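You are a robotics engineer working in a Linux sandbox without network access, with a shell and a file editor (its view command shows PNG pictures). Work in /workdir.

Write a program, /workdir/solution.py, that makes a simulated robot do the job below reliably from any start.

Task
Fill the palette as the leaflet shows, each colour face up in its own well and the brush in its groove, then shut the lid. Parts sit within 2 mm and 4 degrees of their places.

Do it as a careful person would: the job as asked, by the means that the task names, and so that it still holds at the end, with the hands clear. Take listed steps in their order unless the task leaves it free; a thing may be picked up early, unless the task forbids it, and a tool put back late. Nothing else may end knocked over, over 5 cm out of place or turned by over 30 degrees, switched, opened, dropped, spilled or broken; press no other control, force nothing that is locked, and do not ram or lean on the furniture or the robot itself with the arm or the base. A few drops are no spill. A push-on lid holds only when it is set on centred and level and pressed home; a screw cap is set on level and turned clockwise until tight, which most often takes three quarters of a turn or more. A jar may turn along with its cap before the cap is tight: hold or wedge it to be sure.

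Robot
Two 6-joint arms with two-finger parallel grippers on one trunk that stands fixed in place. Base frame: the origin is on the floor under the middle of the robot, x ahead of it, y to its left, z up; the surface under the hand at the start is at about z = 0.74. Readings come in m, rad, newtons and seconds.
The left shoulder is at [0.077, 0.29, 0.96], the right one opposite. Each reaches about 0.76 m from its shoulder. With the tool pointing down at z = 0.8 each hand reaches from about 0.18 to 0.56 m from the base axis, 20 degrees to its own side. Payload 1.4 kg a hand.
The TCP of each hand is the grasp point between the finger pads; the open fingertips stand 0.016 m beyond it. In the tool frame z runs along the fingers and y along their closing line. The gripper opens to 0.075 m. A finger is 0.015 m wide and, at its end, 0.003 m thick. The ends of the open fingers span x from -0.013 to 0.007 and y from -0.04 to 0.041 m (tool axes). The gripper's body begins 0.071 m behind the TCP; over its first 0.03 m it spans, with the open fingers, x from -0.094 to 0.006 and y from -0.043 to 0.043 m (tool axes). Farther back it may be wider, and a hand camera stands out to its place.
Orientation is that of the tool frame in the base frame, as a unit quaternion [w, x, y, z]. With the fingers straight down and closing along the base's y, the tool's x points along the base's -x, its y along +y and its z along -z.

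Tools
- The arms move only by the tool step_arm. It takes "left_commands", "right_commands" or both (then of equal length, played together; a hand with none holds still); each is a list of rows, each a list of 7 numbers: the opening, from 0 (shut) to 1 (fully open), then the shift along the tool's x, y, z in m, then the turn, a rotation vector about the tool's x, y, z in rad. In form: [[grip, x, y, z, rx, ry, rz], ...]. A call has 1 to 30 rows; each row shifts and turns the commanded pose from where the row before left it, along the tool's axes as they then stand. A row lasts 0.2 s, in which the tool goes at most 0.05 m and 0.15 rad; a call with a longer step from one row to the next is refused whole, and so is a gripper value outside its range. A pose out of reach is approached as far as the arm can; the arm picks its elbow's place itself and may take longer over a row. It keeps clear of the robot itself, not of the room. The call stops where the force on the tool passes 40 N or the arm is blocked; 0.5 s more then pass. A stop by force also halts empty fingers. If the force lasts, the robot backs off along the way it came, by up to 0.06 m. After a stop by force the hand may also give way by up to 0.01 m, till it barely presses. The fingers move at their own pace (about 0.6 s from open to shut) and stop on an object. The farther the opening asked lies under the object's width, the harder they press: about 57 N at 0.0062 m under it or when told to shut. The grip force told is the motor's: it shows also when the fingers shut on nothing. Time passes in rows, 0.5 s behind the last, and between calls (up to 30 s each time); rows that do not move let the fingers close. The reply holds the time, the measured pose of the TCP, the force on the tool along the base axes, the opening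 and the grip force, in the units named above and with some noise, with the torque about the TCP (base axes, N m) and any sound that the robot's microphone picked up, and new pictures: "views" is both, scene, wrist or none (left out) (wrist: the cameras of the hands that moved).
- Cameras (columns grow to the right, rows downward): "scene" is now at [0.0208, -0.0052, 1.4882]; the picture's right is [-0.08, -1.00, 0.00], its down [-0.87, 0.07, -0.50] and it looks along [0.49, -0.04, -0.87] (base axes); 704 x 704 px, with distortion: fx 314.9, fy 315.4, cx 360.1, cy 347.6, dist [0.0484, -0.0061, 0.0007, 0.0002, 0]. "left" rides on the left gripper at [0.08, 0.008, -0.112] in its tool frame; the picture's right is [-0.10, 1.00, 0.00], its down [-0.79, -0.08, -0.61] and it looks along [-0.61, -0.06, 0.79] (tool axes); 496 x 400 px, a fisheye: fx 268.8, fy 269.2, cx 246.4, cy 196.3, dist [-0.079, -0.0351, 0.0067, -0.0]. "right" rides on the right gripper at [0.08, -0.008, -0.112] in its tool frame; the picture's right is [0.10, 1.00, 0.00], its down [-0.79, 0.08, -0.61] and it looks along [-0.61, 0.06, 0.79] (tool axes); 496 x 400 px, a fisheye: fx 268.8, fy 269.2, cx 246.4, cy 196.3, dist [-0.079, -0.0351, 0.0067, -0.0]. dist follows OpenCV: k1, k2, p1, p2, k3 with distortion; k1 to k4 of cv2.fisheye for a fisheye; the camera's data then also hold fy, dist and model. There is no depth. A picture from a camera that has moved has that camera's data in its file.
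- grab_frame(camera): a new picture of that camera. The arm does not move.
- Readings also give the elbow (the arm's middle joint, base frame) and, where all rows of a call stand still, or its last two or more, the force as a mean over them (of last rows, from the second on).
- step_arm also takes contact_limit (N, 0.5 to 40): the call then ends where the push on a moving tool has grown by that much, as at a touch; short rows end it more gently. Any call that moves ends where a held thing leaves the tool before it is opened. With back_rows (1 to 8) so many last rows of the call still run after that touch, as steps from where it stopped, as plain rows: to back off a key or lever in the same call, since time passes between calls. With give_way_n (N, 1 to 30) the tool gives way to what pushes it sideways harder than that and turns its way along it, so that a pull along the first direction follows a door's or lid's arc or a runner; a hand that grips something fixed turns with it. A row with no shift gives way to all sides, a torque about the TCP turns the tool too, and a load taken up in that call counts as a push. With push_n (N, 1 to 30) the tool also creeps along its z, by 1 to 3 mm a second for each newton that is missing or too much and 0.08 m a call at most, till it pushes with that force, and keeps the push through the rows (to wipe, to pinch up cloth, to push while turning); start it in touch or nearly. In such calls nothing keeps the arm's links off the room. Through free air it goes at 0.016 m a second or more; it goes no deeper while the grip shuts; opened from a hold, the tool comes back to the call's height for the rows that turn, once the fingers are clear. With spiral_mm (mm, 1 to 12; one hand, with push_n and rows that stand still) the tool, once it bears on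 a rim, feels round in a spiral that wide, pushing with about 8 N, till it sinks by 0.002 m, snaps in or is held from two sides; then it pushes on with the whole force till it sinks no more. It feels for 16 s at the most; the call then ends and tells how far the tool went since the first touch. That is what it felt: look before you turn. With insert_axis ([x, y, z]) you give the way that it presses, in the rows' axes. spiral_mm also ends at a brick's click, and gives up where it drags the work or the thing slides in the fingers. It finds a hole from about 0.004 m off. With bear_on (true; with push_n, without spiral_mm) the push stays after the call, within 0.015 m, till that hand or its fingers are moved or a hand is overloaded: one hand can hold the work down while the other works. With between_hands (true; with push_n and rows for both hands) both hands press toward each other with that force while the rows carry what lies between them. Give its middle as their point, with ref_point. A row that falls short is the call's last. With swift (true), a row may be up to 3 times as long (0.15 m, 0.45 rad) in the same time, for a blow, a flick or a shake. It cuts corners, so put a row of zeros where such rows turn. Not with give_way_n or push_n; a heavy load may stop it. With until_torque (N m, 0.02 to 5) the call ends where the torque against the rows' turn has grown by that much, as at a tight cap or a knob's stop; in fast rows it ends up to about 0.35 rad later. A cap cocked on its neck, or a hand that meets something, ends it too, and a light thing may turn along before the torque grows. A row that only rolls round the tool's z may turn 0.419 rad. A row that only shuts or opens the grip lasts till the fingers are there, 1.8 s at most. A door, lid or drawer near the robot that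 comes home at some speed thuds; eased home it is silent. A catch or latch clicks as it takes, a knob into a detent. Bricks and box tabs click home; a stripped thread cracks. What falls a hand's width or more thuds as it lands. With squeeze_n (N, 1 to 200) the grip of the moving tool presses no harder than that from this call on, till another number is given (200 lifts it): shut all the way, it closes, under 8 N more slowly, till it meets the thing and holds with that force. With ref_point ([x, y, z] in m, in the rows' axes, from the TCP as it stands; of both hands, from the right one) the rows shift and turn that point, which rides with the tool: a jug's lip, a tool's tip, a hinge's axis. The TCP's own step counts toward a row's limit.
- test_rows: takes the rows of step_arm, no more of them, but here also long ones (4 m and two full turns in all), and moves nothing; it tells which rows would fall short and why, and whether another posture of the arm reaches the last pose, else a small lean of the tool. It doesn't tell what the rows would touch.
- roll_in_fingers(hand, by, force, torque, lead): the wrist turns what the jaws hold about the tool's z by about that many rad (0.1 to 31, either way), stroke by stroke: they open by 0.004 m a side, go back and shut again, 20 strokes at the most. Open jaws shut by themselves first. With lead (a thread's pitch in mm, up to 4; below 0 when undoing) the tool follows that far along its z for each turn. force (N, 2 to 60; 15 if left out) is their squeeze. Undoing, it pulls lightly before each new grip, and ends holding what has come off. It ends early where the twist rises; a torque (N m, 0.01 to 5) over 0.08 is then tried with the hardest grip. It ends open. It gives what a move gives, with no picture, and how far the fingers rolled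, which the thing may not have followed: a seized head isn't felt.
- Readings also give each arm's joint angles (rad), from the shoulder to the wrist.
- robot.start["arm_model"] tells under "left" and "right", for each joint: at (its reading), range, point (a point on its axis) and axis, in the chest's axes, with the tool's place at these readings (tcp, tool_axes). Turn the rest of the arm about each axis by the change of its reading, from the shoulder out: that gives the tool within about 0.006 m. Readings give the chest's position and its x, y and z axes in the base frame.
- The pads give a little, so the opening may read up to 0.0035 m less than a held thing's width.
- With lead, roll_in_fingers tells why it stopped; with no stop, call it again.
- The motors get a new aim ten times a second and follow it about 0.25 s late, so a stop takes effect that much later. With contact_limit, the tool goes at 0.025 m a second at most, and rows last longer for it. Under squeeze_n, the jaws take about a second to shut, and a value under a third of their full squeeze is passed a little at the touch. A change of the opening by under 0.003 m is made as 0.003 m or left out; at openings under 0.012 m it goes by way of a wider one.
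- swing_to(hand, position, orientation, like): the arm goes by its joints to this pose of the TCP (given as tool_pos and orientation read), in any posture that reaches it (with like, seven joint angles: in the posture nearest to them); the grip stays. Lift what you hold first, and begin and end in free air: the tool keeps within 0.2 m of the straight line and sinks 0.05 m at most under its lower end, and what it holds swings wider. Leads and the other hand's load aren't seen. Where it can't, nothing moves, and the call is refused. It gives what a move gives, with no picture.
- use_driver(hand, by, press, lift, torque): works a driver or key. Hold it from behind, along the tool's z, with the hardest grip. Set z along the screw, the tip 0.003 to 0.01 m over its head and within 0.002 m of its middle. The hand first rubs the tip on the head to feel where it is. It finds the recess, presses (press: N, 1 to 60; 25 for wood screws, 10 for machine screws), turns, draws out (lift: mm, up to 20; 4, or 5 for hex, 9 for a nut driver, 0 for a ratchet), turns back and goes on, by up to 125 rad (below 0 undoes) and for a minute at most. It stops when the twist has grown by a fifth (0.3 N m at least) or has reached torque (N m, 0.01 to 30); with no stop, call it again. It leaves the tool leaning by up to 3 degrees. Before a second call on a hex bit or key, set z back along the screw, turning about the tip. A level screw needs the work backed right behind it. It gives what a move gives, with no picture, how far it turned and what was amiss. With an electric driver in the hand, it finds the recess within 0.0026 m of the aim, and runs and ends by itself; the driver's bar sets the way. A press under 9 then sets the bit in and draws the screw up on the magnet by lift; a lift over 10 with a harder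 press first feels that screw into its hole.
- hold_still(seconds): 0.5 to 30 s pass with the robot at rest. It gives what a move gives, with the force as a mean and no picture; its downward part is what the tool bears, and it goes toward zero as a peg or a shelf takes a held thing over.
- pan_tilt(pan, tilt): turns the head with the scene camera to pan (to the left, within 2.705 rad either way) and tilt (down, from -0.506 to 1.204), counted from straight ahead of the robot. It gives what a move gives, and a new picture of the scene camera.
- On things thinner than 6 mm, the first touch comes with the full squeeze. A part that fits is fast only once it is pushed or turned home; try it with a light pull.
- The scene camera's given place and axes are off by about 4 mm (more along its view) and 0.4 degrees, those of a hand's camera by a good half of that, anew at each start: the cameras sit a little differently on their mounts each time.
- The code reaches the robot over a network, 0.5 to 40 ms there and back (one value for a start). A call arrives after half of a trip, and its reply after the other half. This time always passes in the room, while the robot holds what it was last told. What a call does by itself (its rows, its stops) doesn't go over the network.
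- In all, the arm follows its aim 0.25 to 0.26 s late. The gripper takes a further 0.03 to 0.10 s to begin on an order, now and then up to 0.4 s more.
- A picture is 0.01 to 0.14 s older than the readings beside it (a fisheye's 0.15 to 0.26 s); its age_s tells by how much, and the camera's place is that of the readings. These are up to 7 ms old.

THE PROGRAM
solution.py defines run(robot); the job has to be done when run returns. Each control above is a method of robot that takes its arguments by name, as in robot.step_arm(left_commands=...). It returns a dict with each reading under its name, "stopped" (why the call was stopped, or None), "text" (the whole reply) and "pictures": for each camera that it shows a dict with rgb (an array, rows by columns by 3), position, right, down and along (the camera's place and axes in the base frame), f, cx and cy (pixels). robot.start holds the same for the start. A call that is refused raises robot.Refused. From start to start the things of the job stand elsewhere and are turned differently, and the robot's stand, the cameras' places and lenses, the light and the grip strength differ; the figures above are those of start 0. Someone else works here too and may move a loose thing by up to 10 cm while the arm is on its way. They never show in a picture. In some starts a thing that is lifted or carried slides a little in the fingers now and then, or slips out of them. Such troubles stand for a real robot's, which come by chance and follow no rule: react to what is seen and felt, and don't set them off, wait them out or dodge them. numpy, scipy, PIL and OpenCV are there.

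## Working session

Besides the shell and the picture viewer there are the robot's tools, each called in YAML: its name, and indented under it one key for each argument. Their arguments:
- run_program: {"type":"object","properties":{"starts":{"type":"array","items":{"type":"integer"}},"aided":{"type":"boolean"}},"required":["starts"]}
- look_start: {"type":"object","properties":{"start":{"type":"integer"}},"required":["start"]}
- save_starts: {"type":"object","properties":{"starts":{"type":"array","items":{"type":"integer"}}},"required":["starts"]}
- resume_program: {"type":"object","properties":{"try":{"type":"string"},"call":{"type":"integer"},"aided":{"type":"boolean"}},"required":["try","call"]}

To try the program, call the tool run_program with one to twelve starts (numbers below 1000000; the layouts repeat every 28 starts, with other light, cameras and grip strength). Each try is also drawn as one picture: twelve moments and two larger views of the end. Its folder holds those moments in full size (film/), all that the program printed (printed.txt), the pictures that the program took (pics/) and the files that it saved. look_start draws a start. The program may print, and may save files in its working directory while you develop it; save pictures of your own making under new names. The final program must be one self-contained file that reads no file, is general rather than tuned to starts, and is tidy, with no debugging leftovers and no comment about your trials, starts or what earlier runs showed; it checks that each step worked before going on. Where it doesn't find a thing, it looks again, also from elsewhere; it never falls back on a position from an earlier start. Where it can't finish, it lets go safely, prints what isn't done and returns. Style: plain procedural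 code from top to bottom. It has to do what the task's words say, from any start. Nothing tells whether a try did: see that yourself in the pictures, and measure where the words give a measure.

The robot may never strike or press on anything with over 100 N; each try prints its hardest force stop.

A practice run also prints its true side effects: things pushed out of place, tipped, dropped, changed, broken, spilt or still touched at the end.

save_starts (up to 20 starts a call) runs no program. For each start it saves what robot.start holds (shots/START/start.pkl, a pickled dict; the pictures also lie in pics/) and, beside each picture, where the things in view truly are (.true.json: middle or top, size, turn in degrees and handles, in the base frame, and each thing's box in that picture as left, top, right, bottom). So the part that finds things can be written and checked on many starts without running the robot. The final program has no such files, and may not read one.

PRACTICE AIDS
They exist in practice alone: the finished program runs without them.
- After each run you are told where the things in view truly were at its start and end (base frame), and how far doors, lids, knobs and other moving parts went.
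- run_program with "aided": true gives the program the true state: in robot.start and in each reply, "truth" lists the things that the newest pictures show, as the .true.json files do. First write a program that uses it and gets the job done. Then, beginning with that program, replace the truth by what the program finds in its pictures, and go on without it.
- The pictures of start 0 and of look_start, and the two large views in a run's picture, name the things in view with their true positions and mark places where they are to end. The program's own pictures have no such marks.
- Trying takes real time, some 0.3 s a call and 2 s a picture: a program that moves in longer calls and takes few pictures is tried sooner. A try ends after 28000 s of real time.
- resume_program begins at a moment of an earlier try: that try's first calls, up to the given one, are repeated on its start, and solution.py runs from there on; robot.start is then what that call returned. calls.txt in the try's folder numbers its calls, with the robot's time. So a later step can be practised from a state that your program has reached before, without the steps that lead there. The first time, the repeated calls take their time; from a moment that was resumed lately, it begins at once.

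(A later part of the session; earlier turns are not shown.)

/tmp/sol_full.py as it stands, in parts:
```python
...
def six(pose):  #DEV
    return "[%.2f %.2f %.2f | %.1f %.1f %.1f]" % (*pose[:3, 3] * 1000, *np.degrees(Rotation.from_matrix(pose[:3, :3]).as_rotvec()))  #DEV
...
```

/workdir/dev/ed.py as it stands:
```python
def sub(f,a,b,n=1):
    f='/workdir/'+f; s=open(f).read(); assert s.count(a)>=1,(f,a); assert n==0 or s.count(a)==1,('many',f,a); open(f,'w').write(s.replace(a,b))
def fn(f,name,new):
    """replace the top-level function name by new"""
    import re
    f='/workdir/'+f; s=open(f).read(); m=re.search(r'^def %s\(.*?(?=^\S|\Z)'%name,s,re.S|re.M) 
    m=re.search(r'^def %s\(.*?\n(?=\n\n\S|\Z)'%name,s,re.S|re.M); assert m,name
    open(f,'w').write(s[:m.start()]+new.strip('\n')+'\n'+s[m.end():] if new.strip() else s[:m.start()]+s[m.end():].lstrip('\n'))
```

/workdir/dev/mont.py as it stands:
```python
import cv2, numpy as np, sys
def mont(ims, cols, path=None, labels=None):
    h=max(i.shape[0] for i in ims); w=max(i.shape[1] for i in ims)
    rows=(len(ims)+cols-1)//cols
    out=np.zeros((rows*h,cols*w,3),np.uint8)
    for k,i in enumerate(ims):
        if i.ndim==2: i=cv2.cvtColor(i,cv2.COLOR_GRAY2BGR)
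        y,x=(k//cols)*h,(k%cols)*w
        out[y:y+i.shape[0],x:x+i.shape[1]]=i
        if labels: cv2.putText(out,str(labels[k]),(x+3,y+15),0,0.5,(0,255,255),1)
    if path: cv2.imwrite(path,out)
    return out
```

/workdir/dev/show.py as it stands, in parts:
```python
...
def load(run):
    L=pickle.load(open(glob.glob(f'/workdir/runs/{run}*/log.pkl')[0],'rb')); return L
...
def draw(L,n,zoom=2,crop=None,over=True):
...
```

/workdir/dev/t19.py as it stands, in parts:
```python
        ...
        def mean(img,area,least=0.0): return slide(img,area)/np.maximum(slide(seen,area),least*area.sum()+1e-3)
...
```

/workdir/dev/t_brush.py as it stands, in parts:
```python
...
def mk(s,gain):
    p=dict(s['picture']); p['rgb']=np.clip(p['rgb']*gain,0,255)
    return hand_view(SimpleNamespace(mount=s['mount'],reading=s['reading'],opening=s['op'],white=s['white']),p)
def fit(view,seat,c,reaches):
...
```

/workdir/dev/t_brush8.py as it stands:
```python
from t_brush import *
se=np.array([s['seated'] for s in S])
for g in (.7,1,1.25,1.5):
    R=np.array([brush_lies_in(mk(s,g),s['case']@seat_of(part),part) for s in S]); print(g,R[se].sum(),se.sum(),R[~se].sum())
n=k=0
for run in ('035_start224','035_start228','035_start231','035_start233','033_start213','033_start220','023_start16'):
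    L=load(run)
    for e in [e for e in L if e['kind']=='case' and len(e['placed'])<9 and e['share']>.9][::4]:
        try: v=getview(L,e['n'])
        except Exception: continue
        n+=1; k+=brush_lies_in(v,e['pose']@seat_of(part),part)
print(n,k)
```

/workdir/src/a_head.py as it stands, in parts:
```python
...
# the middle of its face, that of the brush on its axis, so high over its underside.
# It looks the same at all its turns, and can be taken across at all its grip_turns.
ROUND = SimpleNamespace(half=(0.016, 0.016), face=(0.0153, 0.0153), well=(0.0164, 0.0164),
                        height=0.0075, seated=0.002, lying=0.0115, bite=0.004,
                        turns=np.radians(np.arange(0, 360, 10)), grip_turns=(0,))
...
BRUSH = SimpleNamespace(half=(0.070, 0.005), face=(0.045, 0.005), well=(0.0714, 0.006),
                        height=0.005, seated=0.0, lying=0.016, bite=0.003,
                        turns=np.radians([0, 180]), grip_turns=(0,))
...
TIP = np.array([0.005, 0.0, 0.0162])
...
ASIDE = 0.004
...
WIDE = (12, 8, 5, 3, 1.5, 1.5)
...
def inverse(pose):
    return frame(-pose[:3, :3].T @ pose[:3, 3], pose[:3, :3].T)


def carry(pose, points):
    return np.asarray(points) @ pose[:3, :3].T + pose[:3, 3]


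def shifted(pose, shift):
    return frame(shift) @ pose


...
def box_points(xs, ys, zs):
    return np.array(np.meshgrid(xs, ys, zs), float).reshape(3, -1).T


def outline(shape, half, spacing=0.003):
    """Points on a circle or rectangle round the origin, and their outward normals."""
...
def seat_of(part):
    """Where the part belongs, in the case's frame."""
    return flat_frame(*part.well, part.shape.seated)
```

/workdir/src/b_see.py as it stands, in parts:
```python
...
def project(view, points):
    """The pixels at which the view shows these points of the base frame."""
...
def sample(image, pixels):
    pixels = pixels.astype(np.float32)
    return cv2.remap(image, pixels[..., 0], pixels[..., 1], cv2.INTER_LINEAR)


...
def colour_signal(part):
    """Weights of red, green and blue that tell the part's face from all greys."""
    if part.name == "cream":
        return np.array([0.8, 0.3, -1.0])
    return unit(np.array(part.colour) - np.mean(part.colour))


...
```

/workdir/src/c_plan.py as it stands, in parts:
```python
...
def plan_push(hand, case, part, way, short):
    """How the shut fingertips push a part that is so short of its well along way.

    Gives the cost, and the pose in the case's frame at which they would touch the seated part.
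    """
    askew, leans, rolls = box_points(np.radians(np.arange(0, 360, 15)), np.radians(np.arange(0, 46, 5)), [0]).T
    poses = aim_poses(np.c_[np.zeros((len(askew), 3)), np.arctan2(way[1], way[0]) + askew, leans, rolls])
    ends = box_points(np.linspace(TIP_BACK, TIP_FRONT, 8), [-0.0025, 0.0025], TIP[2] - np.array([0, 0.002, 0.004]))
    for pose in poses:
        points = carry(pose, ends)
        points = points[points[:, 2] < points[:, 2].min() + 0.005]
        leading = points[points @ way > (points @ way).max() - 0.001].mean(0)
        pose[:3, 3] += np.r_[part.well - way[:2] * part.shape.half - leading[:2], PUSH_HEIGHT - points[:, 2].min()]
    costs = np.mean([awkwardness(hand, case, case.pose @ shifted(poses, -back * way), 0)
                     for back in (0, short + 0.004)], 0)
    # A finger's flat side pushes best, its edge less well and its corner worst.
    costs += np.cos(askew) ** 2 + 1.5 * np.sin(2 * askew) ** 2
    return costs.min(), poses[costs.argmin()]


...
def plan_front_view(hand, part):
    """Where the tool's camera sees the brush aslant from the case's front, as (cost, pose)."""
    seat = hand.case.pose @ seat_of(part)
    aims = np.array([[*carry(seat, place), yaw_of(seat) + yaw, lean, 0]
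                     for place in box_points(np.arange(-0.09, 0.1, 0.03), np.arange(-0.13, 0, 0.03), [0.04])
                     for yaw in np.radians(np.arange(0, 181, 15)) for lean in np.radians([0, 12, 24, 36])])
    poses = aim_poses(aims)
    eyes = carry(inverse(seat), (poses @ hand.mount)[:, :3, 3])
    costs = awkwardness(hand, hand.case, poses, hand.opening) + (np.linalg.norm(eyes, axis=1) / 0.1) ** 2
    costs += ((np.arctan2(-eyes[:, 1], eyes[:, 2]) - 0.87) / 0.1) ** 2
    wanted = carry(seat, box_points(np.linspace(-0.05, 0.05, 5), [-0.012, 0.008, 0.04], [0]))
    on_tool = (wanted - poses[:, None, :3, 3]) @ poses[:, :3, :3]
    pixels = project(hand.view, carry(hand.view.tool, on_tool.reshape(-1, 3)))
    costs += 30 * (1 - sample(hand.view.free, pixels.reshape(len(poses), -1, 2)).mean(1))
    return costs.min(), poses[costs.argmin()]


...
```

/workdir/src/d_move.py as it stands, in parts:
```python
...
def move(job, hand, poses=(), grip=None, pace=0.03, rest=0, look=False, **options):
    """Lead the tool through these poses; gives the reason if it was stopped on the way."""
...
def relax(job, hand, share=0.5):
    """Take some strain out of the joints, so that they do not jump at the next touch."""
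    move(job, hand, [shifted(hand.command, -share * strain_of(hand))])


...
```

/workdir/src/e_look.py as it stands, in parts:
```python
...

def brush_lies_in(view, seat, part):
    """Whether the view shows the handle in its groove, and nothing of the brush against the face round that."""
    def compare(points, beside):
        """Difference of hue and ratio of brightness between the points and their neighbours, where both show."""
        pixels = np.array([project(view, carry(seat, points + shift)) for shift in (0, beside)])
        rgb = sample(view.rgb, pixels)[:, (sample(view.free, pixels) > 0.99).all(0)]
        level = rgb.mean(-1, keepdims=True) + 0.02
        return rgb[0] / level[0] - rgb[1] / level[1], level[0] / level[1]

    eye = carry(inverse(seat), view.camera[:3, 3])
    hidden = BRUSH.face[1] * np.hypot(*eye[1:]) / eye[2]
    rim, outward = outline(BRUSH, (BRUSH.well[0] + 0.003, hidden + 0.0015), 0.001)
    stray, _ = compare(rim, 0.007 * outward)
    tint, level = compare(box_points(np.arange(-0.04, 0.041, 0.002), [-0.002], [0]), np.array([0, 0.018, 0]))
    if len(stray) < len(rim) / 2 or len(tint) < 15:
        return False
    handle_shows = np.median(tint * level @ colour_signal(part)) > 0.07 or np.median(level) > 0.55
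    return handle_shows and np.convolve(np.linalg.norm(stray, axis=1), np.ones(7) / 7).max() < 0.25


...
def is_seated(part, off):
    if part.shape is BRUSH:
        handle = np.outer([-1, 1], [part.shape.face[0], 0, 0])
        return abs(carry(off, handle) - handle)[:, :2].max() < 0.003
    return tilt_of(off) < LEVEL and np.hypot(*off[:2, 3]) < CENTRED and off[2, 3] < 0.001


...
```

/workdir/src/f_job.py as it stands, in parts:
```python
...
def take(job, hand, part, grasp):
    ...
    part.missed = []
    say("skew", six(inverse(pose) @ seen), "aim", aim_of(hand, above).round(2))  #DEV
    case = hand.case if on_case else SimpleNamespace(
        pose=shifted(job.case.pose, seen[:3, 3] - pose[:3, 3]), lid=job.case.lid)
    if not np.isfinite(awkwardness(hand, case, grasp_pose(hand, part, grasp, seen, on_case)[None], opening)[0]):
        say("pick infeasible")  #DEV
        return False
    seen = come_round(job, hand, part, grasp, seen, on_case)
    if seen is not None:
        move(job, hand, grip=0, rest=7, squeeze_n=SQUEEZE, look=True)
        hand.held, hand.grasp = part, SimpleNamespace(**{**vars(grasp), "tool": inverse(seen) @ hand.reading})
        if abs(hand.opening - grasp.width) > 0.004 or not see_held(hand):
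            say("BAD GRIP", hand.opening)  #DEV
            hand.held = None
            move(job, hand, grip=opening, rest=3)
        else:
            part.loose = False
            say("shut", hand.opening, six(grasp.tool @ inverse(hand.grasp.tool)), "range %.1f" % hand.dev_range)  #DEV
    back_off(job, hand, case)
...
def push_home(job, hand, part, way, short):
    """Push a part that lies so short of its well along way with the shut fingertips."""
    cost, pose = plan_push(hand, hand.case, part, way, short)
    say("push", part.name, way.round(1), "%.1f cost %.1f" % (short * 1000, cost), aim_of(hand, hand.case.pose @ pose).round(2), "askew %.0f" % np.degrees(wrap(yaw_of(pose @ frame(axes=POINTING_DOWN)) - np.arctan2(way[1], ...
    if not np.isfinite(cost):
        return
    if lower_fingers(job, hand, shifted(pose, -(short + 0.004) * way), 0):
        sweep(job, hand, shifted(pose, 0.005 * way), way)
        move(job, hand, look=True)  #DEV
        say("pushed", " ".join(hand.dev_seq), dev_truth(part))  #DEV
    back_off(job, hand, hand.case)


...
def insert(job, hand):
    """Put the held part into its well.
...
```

```bash
cd /workdir/dev; cat > t_brush12.py <<'E'
from t_brush import *
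def ring(view, seat, m, mode, k=7):
    eye = carry(inverse(seat), view.camera[:3,3])
    rim, outward = outline(BRUSH, (BRUSH.well[0]+.003, BRUSH.face[1]*np.hypot(*eye[1:])/eye[2]+m), 0.001)
    pixels = np.array([project(view, carry(seat, rim + shift)) for shift in (0, .007*outward)])
    rgb = sample(view.rgb, pixels)[:, (sample(view.free, pixels) > 0.99).all(0)]
    level = rgb.mean(-1, keepdims=True) + 0.02
    if mode==0: s=np.linalg.norm(rgb[0]/level[0]-rgb[1]/level[1],axis=1)
    if mode==1: s=1-((rgb[0]+.02)/(rgb[1]+.02)).min(1)
    if mode==2: r=(rgb[0]+.02)/(rgb[1]+.02); s=1-r[:,2]/r[:,0]
    if mode==3: r=(rgb[0]+.02)/(rgb[1]+.02); s=np.maximum(r[:,0],1)-r[:,2]
    return np.convolve(s,np.ones(k)/k).max()
se=np.array([s['seated'] for s in S])
for gain in (1,1.3):
  V=[mk(s,gain) for s in S]
  for mode in (0,1,2,3):
    for m in (0.0005,.001,.0015):
      R=np.array([ring(v,s['case']@seat_of(part),m,mode) for v,s in zip(V,S)])
      print(gain,mode,m,np.percentile(R[se],[0,50,90,97,100]).round(2),'uns',R[~se].round(2))
E
python t_brush12.py
```

```text
1 0 0.0005 [0.04 0.09 0.14 0.15 0.18] uns [0.29 0.99 0.97 0.93 0.88 0.77 0.75 0.51]
1 0 0.001 [0.02 0.06 0.1  0.11 0.14] uns [0.24 0.98 0.96 0.96 0.92 0.68 0.66 0.55]
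1 0 0.0015 [0.01 0.04 0.07 0.08 0.11] uns [0.21 0.93 0.9  0.96 0.93 0.66 0.65 0.65]
1 1 0.0005 [0.06 0.16 0.22 0.24 0.28] uns [0.66 0.88 0.87 0.87 0.85 0.84 0.83 0.66]
1 1 0.001 [0.04 0.1  0.14 0.15 0.17] uns [0.61 0.87 0.87 0.89 0.87 0.85 0.84 0.67]
1 1 0.0015 [0.03 0.07 0.11 0.12 0.16] uns [0.54 0.85 0.84 0.89 0.88 0.85 0.83 0.66]
1 2 0.0005 [0.04 0.1  0.17 0.18 0.21] uns [0.33 0.86 0.84 0.82 0.79 0.73 0.71 0.51]
1 2 0.001 [0.03 0.07 0.11 0.12 0.15] uns [0.28 0.85 0.83 0.84 0.81 0.66 0.64 0.55]
1 2 0.0015 [0.01 0.05 0.08 0.09 0.12] uns [0.25 0.82 0.8  0.84 0.82 0.61 0.6  0.62]
1 3 0.0005 [0.06 0.16 0.23 0.24 0.28] uns [0.66 0.88 0.87 0.87 0.85 0.84 0.83 0.66]
1 3 0.001 [0.04 0.1  0.14 0.15 0.17] uns [0.61 0.87 0.87 0.89 0.87 0.85 0.84 0.67]
1 3 0.0015 [0.03 0.08 0.11 0.12 0.16] uns [0.54 0.85 0.84 0.89 0.88 0.85 0.83 0.66]
1.3 0 0.0005 [0.01 0.09 0.14 0.15 0.17] uns [0.33 1.   0.98 0.94 0.91 0.78 0.75 0.59]
1.3 0 0.001 [0.   0.06 0.1  0.11 0.13] uns [0.27 0.99 0.97 0.97 0.94 0.69 0.67 0.59]
1.3 0 0.0015 [0.   0.04 0.07 0.08 0.1 ] uns [0.22 0.94 0.91 0.97 0.95 0.67 0.66 0.6 ]
1.3 1 0.0005 [0.02 0.15 0.22 0.24 0.28] uns [0.59 0.88 0.88 0.88 0.85 0.84 0.84 0.62]
1.3 1 0.001 [0.   0.1  0.14 0.15 0.17] uns [0.53 0.88 0.87 0.89 0.87 0.85 0.85 0.61]
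1.3 1 0.0015 [0.   0.07 0.11 0.12 0.16] uns [0.45 0.86 0.85 0.9  0.88 0.85 0.84 0.6 ]
1.3 2 0.0005 [0.01 0.1  0.17 0.18 0.21] uns [0.36 0.86 0.85 0.83 0.81 0.73 0.71 0.56]
1.3 2 0.001 [0.   0.06 0.11 0.12 0.14] uns [0.32 0.85 0.84 0.85 0.82 0.67 0.64 0.57]
1.3 2 0.0015 [0.   0.05 0.08 0.09 0.11] uns [0.26 0.82 0.81 0.84 0.83 0.62 0.61 0.57]
1.3 3 0.0005 [0.02 0.15 0.22 0.24 0.28] uns [0.59 0.88 0.88 0.88 0.85 0.84 0.84 0.62]
1.3 3 0.001 [0.   0.1  0.14 0.15 0.17] uns [0.53 0.88 0.87 0.89 0.87 0.85 0.85 0.61]
1.3 3 0.0015 [0.   0.07 0.1  0.12 0.16] uns [0.45 0.86 0.85 0.9  0.88 0.85 0.84 0.6 ]
```

```bash
cd /workdir; grep -B12 -A6 "BAD GRIP" runs/041_start243/dev.txt | cut -c1-200; echo; grep -B12 -A6 "BAD GRIP" runs/041_start54/dev.txt | cut -c1-200; grep -n ASIDE src/*.py; cat dev/pm.py
```

```text
#34 case skew [10.71 9.38 0.75 | 0.2 -2.8 3.7] 0.93 aim [ 0.53  0.01  0.79 -0.63  0.53 -0.06] cost 2.7
#36 laid [-1.  0.  0.] [0. 0. 0.] [4.58 0.07 1.19 | -0.4 -0.1 -0.2] tip 3.4 range 4.1 share 0.91 room 23 [3, 2, 2]
#37 released TRUTH [ 3. -1.  2.] tilt 13
#38 swept (-9.5 -0.2 0.0|1 0 -0) (-8.9 0.0 0.2|2 0 -0) (-7.3 0.3 0.2|3 0 -0) (-5.0 0.2 -0.3|2 0 -0) (-2.7 -0.1 -0.3|2 0 0) (-1.3 -0.2 -0.9|3 0 1) (1.4 -1.6 0.7|2 2 0) TRUTH [ 0. -0. -1.] tilt 0
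#39 seated? red 1.00 [-0.21 2.30 -0.39 | -0.7 -0.5 0.0] pinned [-0.23  1.79] TRUTH [ 0. -0. -1.] tilt 0
#39 restated [-1.06 0.90 0.60 | -0.1 -0.0 0.0] joints 0.003
#40 head orange 0.96 [ 0.536 -0.242]
#40 == orange right turn 0.0 lean 0 stop [11.   0.   2.8]
#41 spot orange 0.98
#41 skew [0.52 -1.76 -0.23 | -0.2 -0.7 -0.0] aim [ 0.54 -0.24  0.79 -1.4  -0.    0.  ]
#43 touch [-0.41 -0.19 0.87 | -0.0 -0.2 -0.0] F 2.0 cmd [-1.6 -1.  -8.6]
#44 round [-0.5 -1.   0.4] [5, 6]
#45 BAD GRIP 0.0
#45 restated [1.62 -0.99 -0.79 | -0.1 0.4 0.1] joints 0.007
#46 head orange 1.05 [ 0.538 -0.242]
#46 == orange right turn 0.0 lean 5 stop [11.1  0.1  2.8]
#47 spot orange 0.83
#47 skew [-0.18 -7.06 0.09 | -0.8 0.9 -0.0] aim [ 0.54 -0.24  0.79  1.75  0.09  0.  ]
#49 touch [-1.26 0.30 0.73 | -0.0 -0.4 -0.0] F 2.8 cmd [-1.6 -1.7 -7.4]

#118 case skew [-0.25 -10.36 -1.16 | -0.3 0.4 -0.7] 0.99 aim [ 0.54 -0.11  0.79  0.97  0.25  0.  ] cost 1.2
#121 laid [ 0.3  0.9 -0. ] [0. 0. 0.] [-1.40 -4.20 1.86 | -0.3 -0.3 0.2] tip 5.6 range -0.0 share 0.94 room 37 [6, 2, 1]
#122 released TRUTH [-0. -5.  2.] tilt 15
#123 swept (-9.1 -0.2 2.6|-0 0 -1) (-8.6 -0.3 1.3|0 0 -1) (-7.4 0.6 -0.5|1 -0 -0) (-5.0 0.7 0.1|0 -1 -0) (-3.2 0.1 -0.4|1 -1 -0) (-1.6 0.2 0.1|1 -1 -0) (0.7 -0.3 0.5|1 -0 -1) TRUTH [-0. -1. -1.] tilt 
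#124 seated? blue 1.00 [-0.10 0.13 0.28 | 0.2 -0.7 0.0] pinned [-0.32  0.19] TRUTH [-0. -1. -1.] tilt 0
#124 restated [-0.54 -0.16 0.10 | -0.1 -0.1 -0.1] joints 0.003
#125 head teal 0.91 [0.554 0.196]
#125 == teal left turn 0.0 lean 0 stop [7.3 0.  0.9]
#126 spot teal 0.97
#126 skew [2.19 -3.12 -0.25 | -0.2 0.2 0.0] aim [ 0.55  0.2   0.79  1.57 -0.    0.  ]
#128 touch [0.77 -0.29 -0.36 | -0.3 0.1 -0.0] F 3.4 cmd [ 0.  -0.1 -9. ]
#129 round [-1.2 -0.   0.4] [5, 7]
#130 BAD GRIP 0.0
#130 restated [0.98 0.09 0.10 | 0.0 0.4 -0.0] joints 0.004
#131 head teal 1.01 [0.554 0.196]
#131 == teal left turn 0.0 lean 5 stop [7.3 0.1 0.9]
#132 spot teal 0.94
#132 skew [-4.02 0.63 -4.74 | 0.8 0.1 0.0] aim [ 0.55  0.2   0.79 -1.92 -0.09  0.  ]
#134 touch [-1.06 -0.14 0.92 | 0.3 0.5 0.0] F 2.8 cmd [ -0.5   2.8 -10.4]
src/a_head.py:72:ASIDE = 0.004
src/c_plan.py:126:                     for aside in (-ASIDE, ASIDE)], 0)
src/e_look.py:330:    return way, max(-off[:3, 3] @ way, ASIDE)
src/f_job.py:182:    return sideways, min(forward, -forward, key=lambda way: plan_push(hand, hand.case, part, way, ASIDE)[0] - way[1])
src/f_job.py:234:    lookout, opening, short = inverse(hand.case.pose) @ hand.command, hand.grip, ASIDE
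src/f_job.py:258:        if lay_on_rim(job, hand, angle, -ASIDE * (sideways + lengthways)):
src/f_job.py:265:                end = laid_on_rim(part, angle, 0.005 * sideways - ASIDE * lengthways) @ hand.grasp.tool
import sys,glob,cv2
sys.path.insert(0,'/workdir/dev')
from mont import mont
def pic(run,n):
    f=glob.glob(f'/workdir/runs/{run}/pics/{n:03d}_*.png')[0]; return cv2.imread(f)
if __name__=='__main__':
    run=sys.argv[1]; ns=eval(sys.argv[2]); cols=int(sys.argv[3]); crop=eval(sys.argv[4]) if len(sys.argv)>4 else None; z=float(sys.argv[5]) if len(sys.argv)>5 else 1
    ims=[pic(run,n) for n in ns]
    if crop: ims=[i[crop[1]:crop[3],crop[0]:crop[2]] for i in ims]
    if z!=1: ims=[cv2.resize(i,None,fx=z,fy=z,interpolation=cv2.INTER_CUBIC) for i in ims]
    mont(ims,cols,'/workdir/view/a.png',list(ns))
```

```bash
cd /workdir/dev; cat > t_bad.py <<'E'
from replay import *
ims=[]
for run,ns in (('041_start243',(43,44,45)),('041_start54',(128,129,130))):
    L=pickle.load(open(f'/workdir/runs/{run}/log.pkl','rb'))
    for n in ns: ims.append(draw(L,n,3)[330:800,500:1000] if draw(L,n,3) is not None else None)
    i0=[i for i,e in enumerate(L) if e['kind']=='view' and e['n']==ns[0]][0]; i1=[i for i,e in enumerate(L) if e['kind']=='view' and e['n']==ns[-1]][0]
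    for e in L[i0-5:i1+2]:
        if e['kind']=='call': print('%.1f'%e['t'],(carry(e['read'],TIP)*1000).round(1),((e['cmd']-e['read'])[:3,3]*1000).round(1),e['F'],e['op'],e['options'])
        elif e['kind']=='view': print('view',e['n'])
        elif e['kind']=='part': print('part',six(e['pose']),e['share'])
cv2.imwrite('/workdir/view/a.png',np.vstack([np.hstack(ims[:3]),np.hstack(ims[3:])]))
E
python t_bad.py
```

```text
view 42
part [534.63 -242.78 750.30 | -0.5 -1.1 -80.0] 1.0
170.4 [ 536.2 -242.5  743.6] [-1.4 -0.8 -5.5] [-2.8 -0.4  0.7] 0.044 {}
171.3 [ 536.3 -242.3  743.6] [-1.6 -1.  -8.5] [-1.2  0.2  2.9] 0.0439 {}
172.2 [ 536.3 -242.3  743.7] [-1.6 -1.  -8.6] [-1.3 -0.4  2. ] 0.0439 {}
view 43
part [534.45 -242.71 750.65 | -0.7 -1.3 -80.0] 1.0
173.0 [ 537.1 -241.8  743.9] [-0.8 -0.3 -3.3] [-7.2 -0.1  0.4] 0.044 {}
173.7 [ 537.7 -242.4  744. ] [-3.2 -0.2 -1. ] [3.9 1.  0.4] 0.044 {}
174.5 [ 534.4 -242.   744. ] [-2.  -0.6  0.8] [ 2.4  0.1 -0.4] 0.044 {}
175.2 [ 533.6 -242.5  744.1] [-1.1 -0.5  2.7] [ 1.8 -0.3 -1.1] 0.044 {}
175.9 [ 531.5 -242.5  744. ] [ 1.2 -0.5  4.6] [-2.7 -0.1 -0.3] 0.044 {}
176.7 [ 533.2 -242.1  747.3] [ 1.3 -0.9  3.2] [-1.5 -0.2  0.4] 0.044 {}
177.4 [ 533.4 -242.1  747.4] [ 1.9 -1.1  3. ] [-0.4  0.3 -1.2] 0.044 {}
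178.3 [ 533.4 -242.1  747.5] [ 1.9 -1.1  2.9] [-0.1 -0.5 -0.5] 0.044 {}
view 44
part [534.42 -242.45 751.01 | -0.8 -1.1 -80.0] 1.0
181.5 [ 535.1 -242.4  751.2] [ 0.3 -0.8 -0.8] [-0.4 -0.1  0.6] 0.0 {'squeeze_n': 40}
view 45
183.0 [ 534.5 -242.6  751.2] [ 0.8 -0.6 -0.8] [ 0.1  0.4 -0.2] 0.0442 {}
part [557.40 198.62 752.67 | -0.9 1.0 90.0] 1.0
567.9 [558.7 198.5 744.6] [ 0.3 -0.6 -3.3] [-1.6  0.3  2.1] 0.0446 {}
568.8 [558.5 197.1 744.7] [ 0.4  0.8 -6.4] [-5.3  0.2  1.8] 0.0442 {}
569.7 [558.6 197.5 744.5] [ 0.3  0.4 -9.2] [-5.6  0.9  4.1] 0.0442 {}
570.6 [558.9 198.  744.3] [ 0.  -0.1 -9. ] [-0.8  0.8  3.4] 0.0442 {}
view 128
part [557.68 199.30 752.41 | -1.2 0.9 90.0] 1.0
571.4 [559.3 197.9 745.2] [-0.2 -0.6 -4.1] [ 5.9 -1.   0.5] 0.0446 {}
572.3 [558.5 199.6 744.7] [-0.5 -1.2 -1.5] [-6.4  0.6  2. ] 0.0446 {}
573.0 [558.7 198.7 745.2] [-1.1 -0.6  0.2] [ 0.6  0.3 -0.1] 0.0446 {}
573.7 [558.2 198.5 745.5] [-1.2 -0.   1.8] [ 2.7 -0.7 -1.6] 0.0446 {}
574.5 [557.8 199.  746. ] [-1.1 -0.1  3. ] [ 5.3 -0.4 -0.6] 0.0446 {}
575.2 [557.4 198.9 745.9] [-0.9  0.2  4.4] [ 2.1 -0.5  0. ] 0.0446 {}
575.9 [555.4 199.3 745.8] [ 1.2 -0.   6. ] [-0.8 -0.2 -0.5] 0.0446 {}
576.6 [557.4 199.  749.2] [0.7 0.2 4.1] [-0.8  0.7  0.8] 0.0446 {}
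577.5 [557.6 199.  749.3] [0.5 0.2 4. ] [-0.6  0.6 -0.8] 0.0446 {}
view 129
part [557.54 200.25 753.07 | -1.3 1.1 90.0] 1.0
580.5 [558.3 198.3 752.6] [-0.1  0.8  0.7] [-0.4 -0.1  0. ] 0.0 {'squeeze_n': 40}
view 130
582.0 [558.4 198.2 752.6] [-0.2  0.9  0.7] [ 0.8 -0.2 -0.7] 0.0436 {}
```

View /workdir/view/a.png

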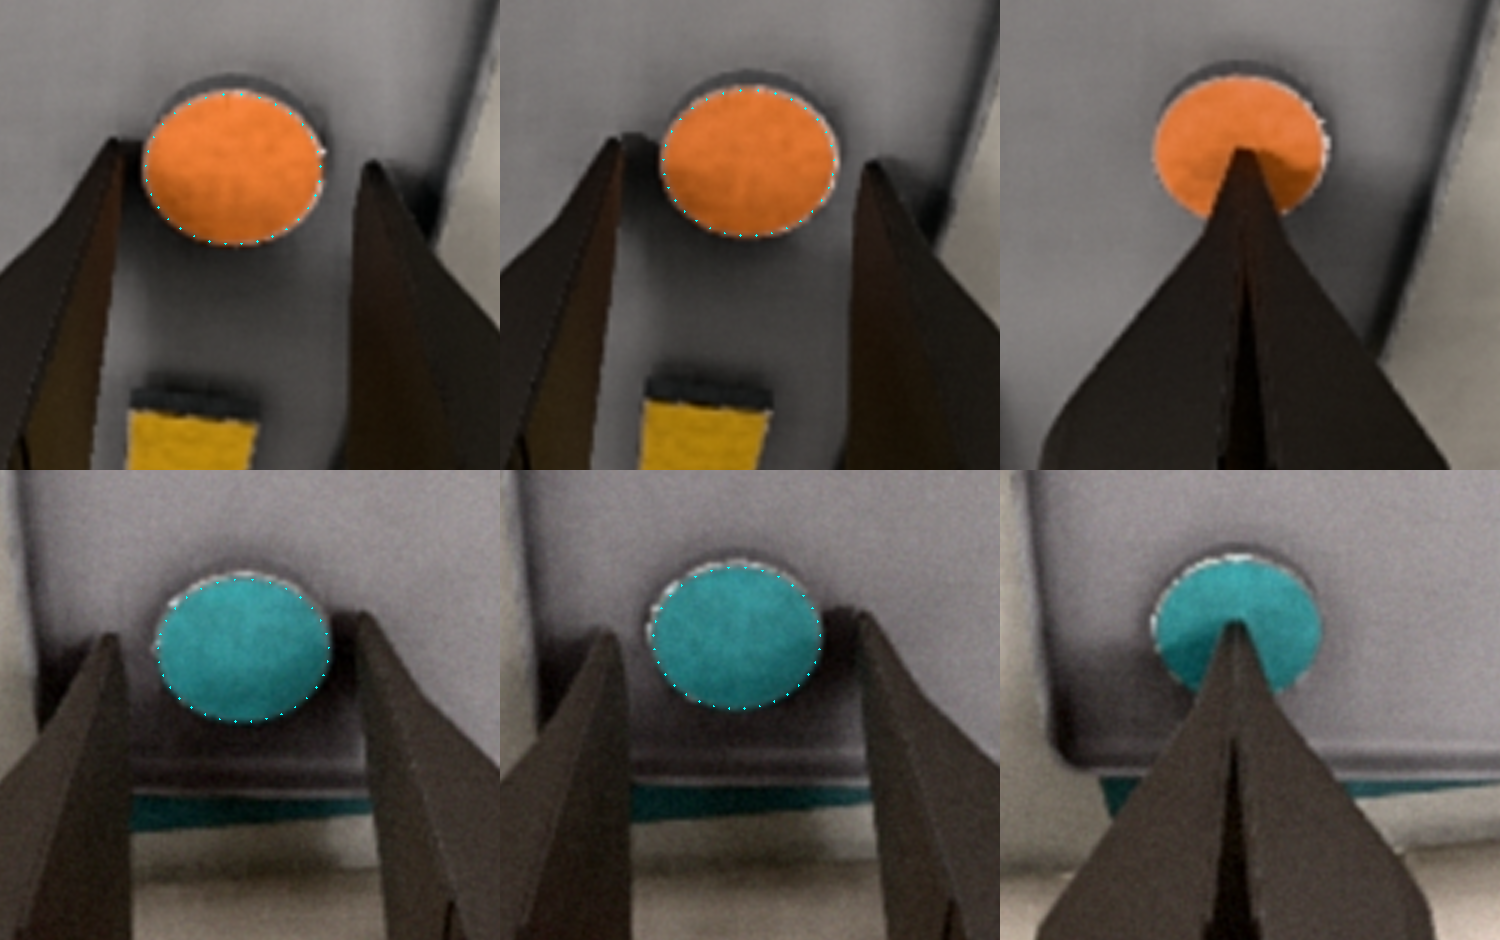

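```bash
cd /workdir/dev; cat > t_jump.py <<'E'
import pickle,glob,numpy as np
R=[]
for f in sorted(glob.glob('/workdir/runs/0[34][0-9]_*/log.pkl')):
    if f.split('/')[-2][:3] not in ('033','035','041'): continue
    C=[e for e in pickle.load(open(f,'rb')) if e['kind']=='call']
    for a,b in zip(C,C[1:]):
        if 'squeeze_n' in b['options']:
            R.append([(a['cmd']-a['read'])[2,3]*1000,(b['read']-a['read'])[2,3]*1000,b['op']*1000,int(f.split('/')[-2][:3])])
R=np.array(R)
for lo,hi in ((-20,-4),(-4,-2),(-2,0),(0,1),(1,2),(2,3),(3,4),(4,6),(6,20)):
    m=(R[:,0]>=lo)&(R[:,0]<hi)
    if m.any(): print(lo,hi,m.sum(),np.percentile(R[m,1],[0,10,50,90,100]).round(1),'missed',(R[m,2]<3).sum())
for r in (33,35,41): m=R[:,3]==r; print(r,m.sum(),(R[m,1]>1.5).sum(),(R[m,1]<-1.5).sum())
E
python t_jump.py
```

```text
-20 -4 7 [-2.  -1.9 -0.7 -0.2 -0.1] missed 0
-4 -2 66 [-2.6 -1.7 -0.5  0.2  0.6] missed 0
-2 0 84 [-1.9 -0.8  0.   0.5  1.4] missed 0
0 1 53 [-1.6 -0.4  0.2  1.4  2.4] missed 0
1 2 77 [-0.7 -0.1  0.4  1.8  3. ] missed 0
2 3 81 [-0.3  0.   0.7  2.1  3.7] missed 1
3 4 63 [-0.5  0.1  1.   2.2  3.3] missed 1
4 6 13 [0.1 1.2 1.8 3.6 4. ] missed 1
33 159 27 5
35 167 19 8
41 118 12 4
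```

```bash
cd /workdir; cat > dev/e21.py <<'E'
import sys; sys.path.insert(0,'dev')
from ed import *
sub('src/f_job.py','''    if seen is not None:
        move(job, hand, grip=0, rest=7''','''    if seen is not None:
        relax(job, hand, 0.7)
        move(job, hand, grip=0, rest=7''')
fn('src/e_look.py','brush_lies_in','''
def brush_lies_in(view, seat, part):
    """Whether the view shows the handle in its groove, and nothing of the brush against the face round that."""
    def ratios(points, beside):
        """The points' colours over those of their neighbours, where both are in sight."""
        pixels = np.array([project(view, carry(seat, points + shift)) for shift in (0, beside)])
        rgb = sample(view.rgb, pixels)[:, (sample(view.free, pixels) > 0.99).all(0)] + 0.02
        return rgb[0] / rgb[1]

    eye = carry(inverse(seat), view.camera[:3, 3])
    hidden = BRUSH.face[1] * np.hypot(*eye[1:]) / eye[2]
    ring, outward = outline(BRUSH, (BRUSH.well[0] + 0.003, hidden + 0.001), 0.001)
    darkening = 1 - ratios(ring, 0.007 * outward).min(1)
    handle = ratios(box_points(np.arange(-0.04, 0.041, 0.002), [-0.002], [0]), np.array([0, 0.018, 0]))
    if len(darkening) < len(ring) / 2 or len(handle) < 15:
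        return False
    handle_shows = np.median(handle @ colour_signal(part)) > 0.07 or np.median(handle) > 0.55
    return handle_shows and np.convolve(darkening, np.ones(7) / 7).max() < 0.33
''')
sub('src/e_look.py','''        return abs(carry(off, handle) - handle)[:, :2].max() < 0.003
''','''        moved = (carry(off, handle) - handle)[:, :2]
        return abs(moved).max() < 0.003 and moved[:, 1].max() < 0.0017
''')
sub('src/a_head.py','''# It looks the same at all its turns, and can be taken across at all its grip_turns.
''','''# It looks the same at all its turns, and can be taken across at all its grip_turns.
# It is laid down so far aside of its well, and pushed from there.
''')
sub('src/a_head.py','lying=0.0115, bite=0.004,','lying=0.0115, bite=0.004, aside=0.004,',0)
sub('src/a_head.py','lying=0.016, bite=0.003,','lying=0.016, bite=0.003, aside=0.007,')
sub('src/a_head.py','ASIDE = 0.004\n','')
sub('src/c_plan.py','for aside in (-ASIDE, ASIDE)], 0)','for aside in (-ROUND.aside, ROUND.aside)], 0)')
sub('src/c_plan.py','for back in (0, short + 0.004)], 0)','for back in (0, short + part.shape.aside)], 0)')
sub('src/e_look.py','max(-off[:3, 3] @ way, ASIDE)','max(-off[:3, 3] @ way, ROUND.aside)')
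sub('src/f_job.py','''    return sideways, min(forward, -forward, key=lambda way: plan_push(hand, hand.case, part, way, ASIDE)[0] - way[1])
''','''    return sideways, min(forward, -forward,
                         key=lambda way: plan_push(hand, hand.case, part, way, part.shape.aside)[0] - way[1])
''')
sub('src/f_job.py','hand.grip, ASIDE','hand.grip, part.shape.aside')
sub('src/f_job.py','-ASIDE * (sideways + lengthways)','-part.shape.aside * (sideways + lengthways)')
sub('src/f_job.py','0.005 * sideways - ASIDE * lengthways','0.005 * sideways - part.shape.aside * lengthways')
sub('src/f_job.py','shifted(pose, -(short + 0.004) * way)','shifted(pose, -(short + part.shape.aside) * way)')
sub('src/c_plan.py','box_points(np.linspace(-0.05, 0.05, 5), [-0.012, 0.008, 0.04], [0])','box_points(np.linspace(-0.06, 0.06, 7), [-0.012, 0.008, 0.04], [0])')
E
python dev/e21.py; grep -n ASIDE src/*.py; python build.py; cd dev; python t_brush8.py; cat > t_brush13.py <<'E'
from t_brush import *
se=np.array([s['seated'] for s in S]); R=[]
for s in S:
    sh,d=fit(mk(s,1),s['case']@seat_of(part),0,WIDE); R.append([sh,abs(d).max(),d[:,1].max()])
R=np.array(R); ok=(R[:,0]>.7)&(R[:,1]<3)&(R[:,2]<1.7); print(ok[se].sum(),se.sum(),ok[~se].sum(),np.percentile(R[se,2],[50,90,100]))
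E
python t_brush13.py
```

```text
1948 lines
0.7 96 96 0
1 96 96 0
1.25 96 96 0
1.5 96 96 0
74 0
85 96 0 [-0.30232602  0.28504657  0.8920662 ]
```

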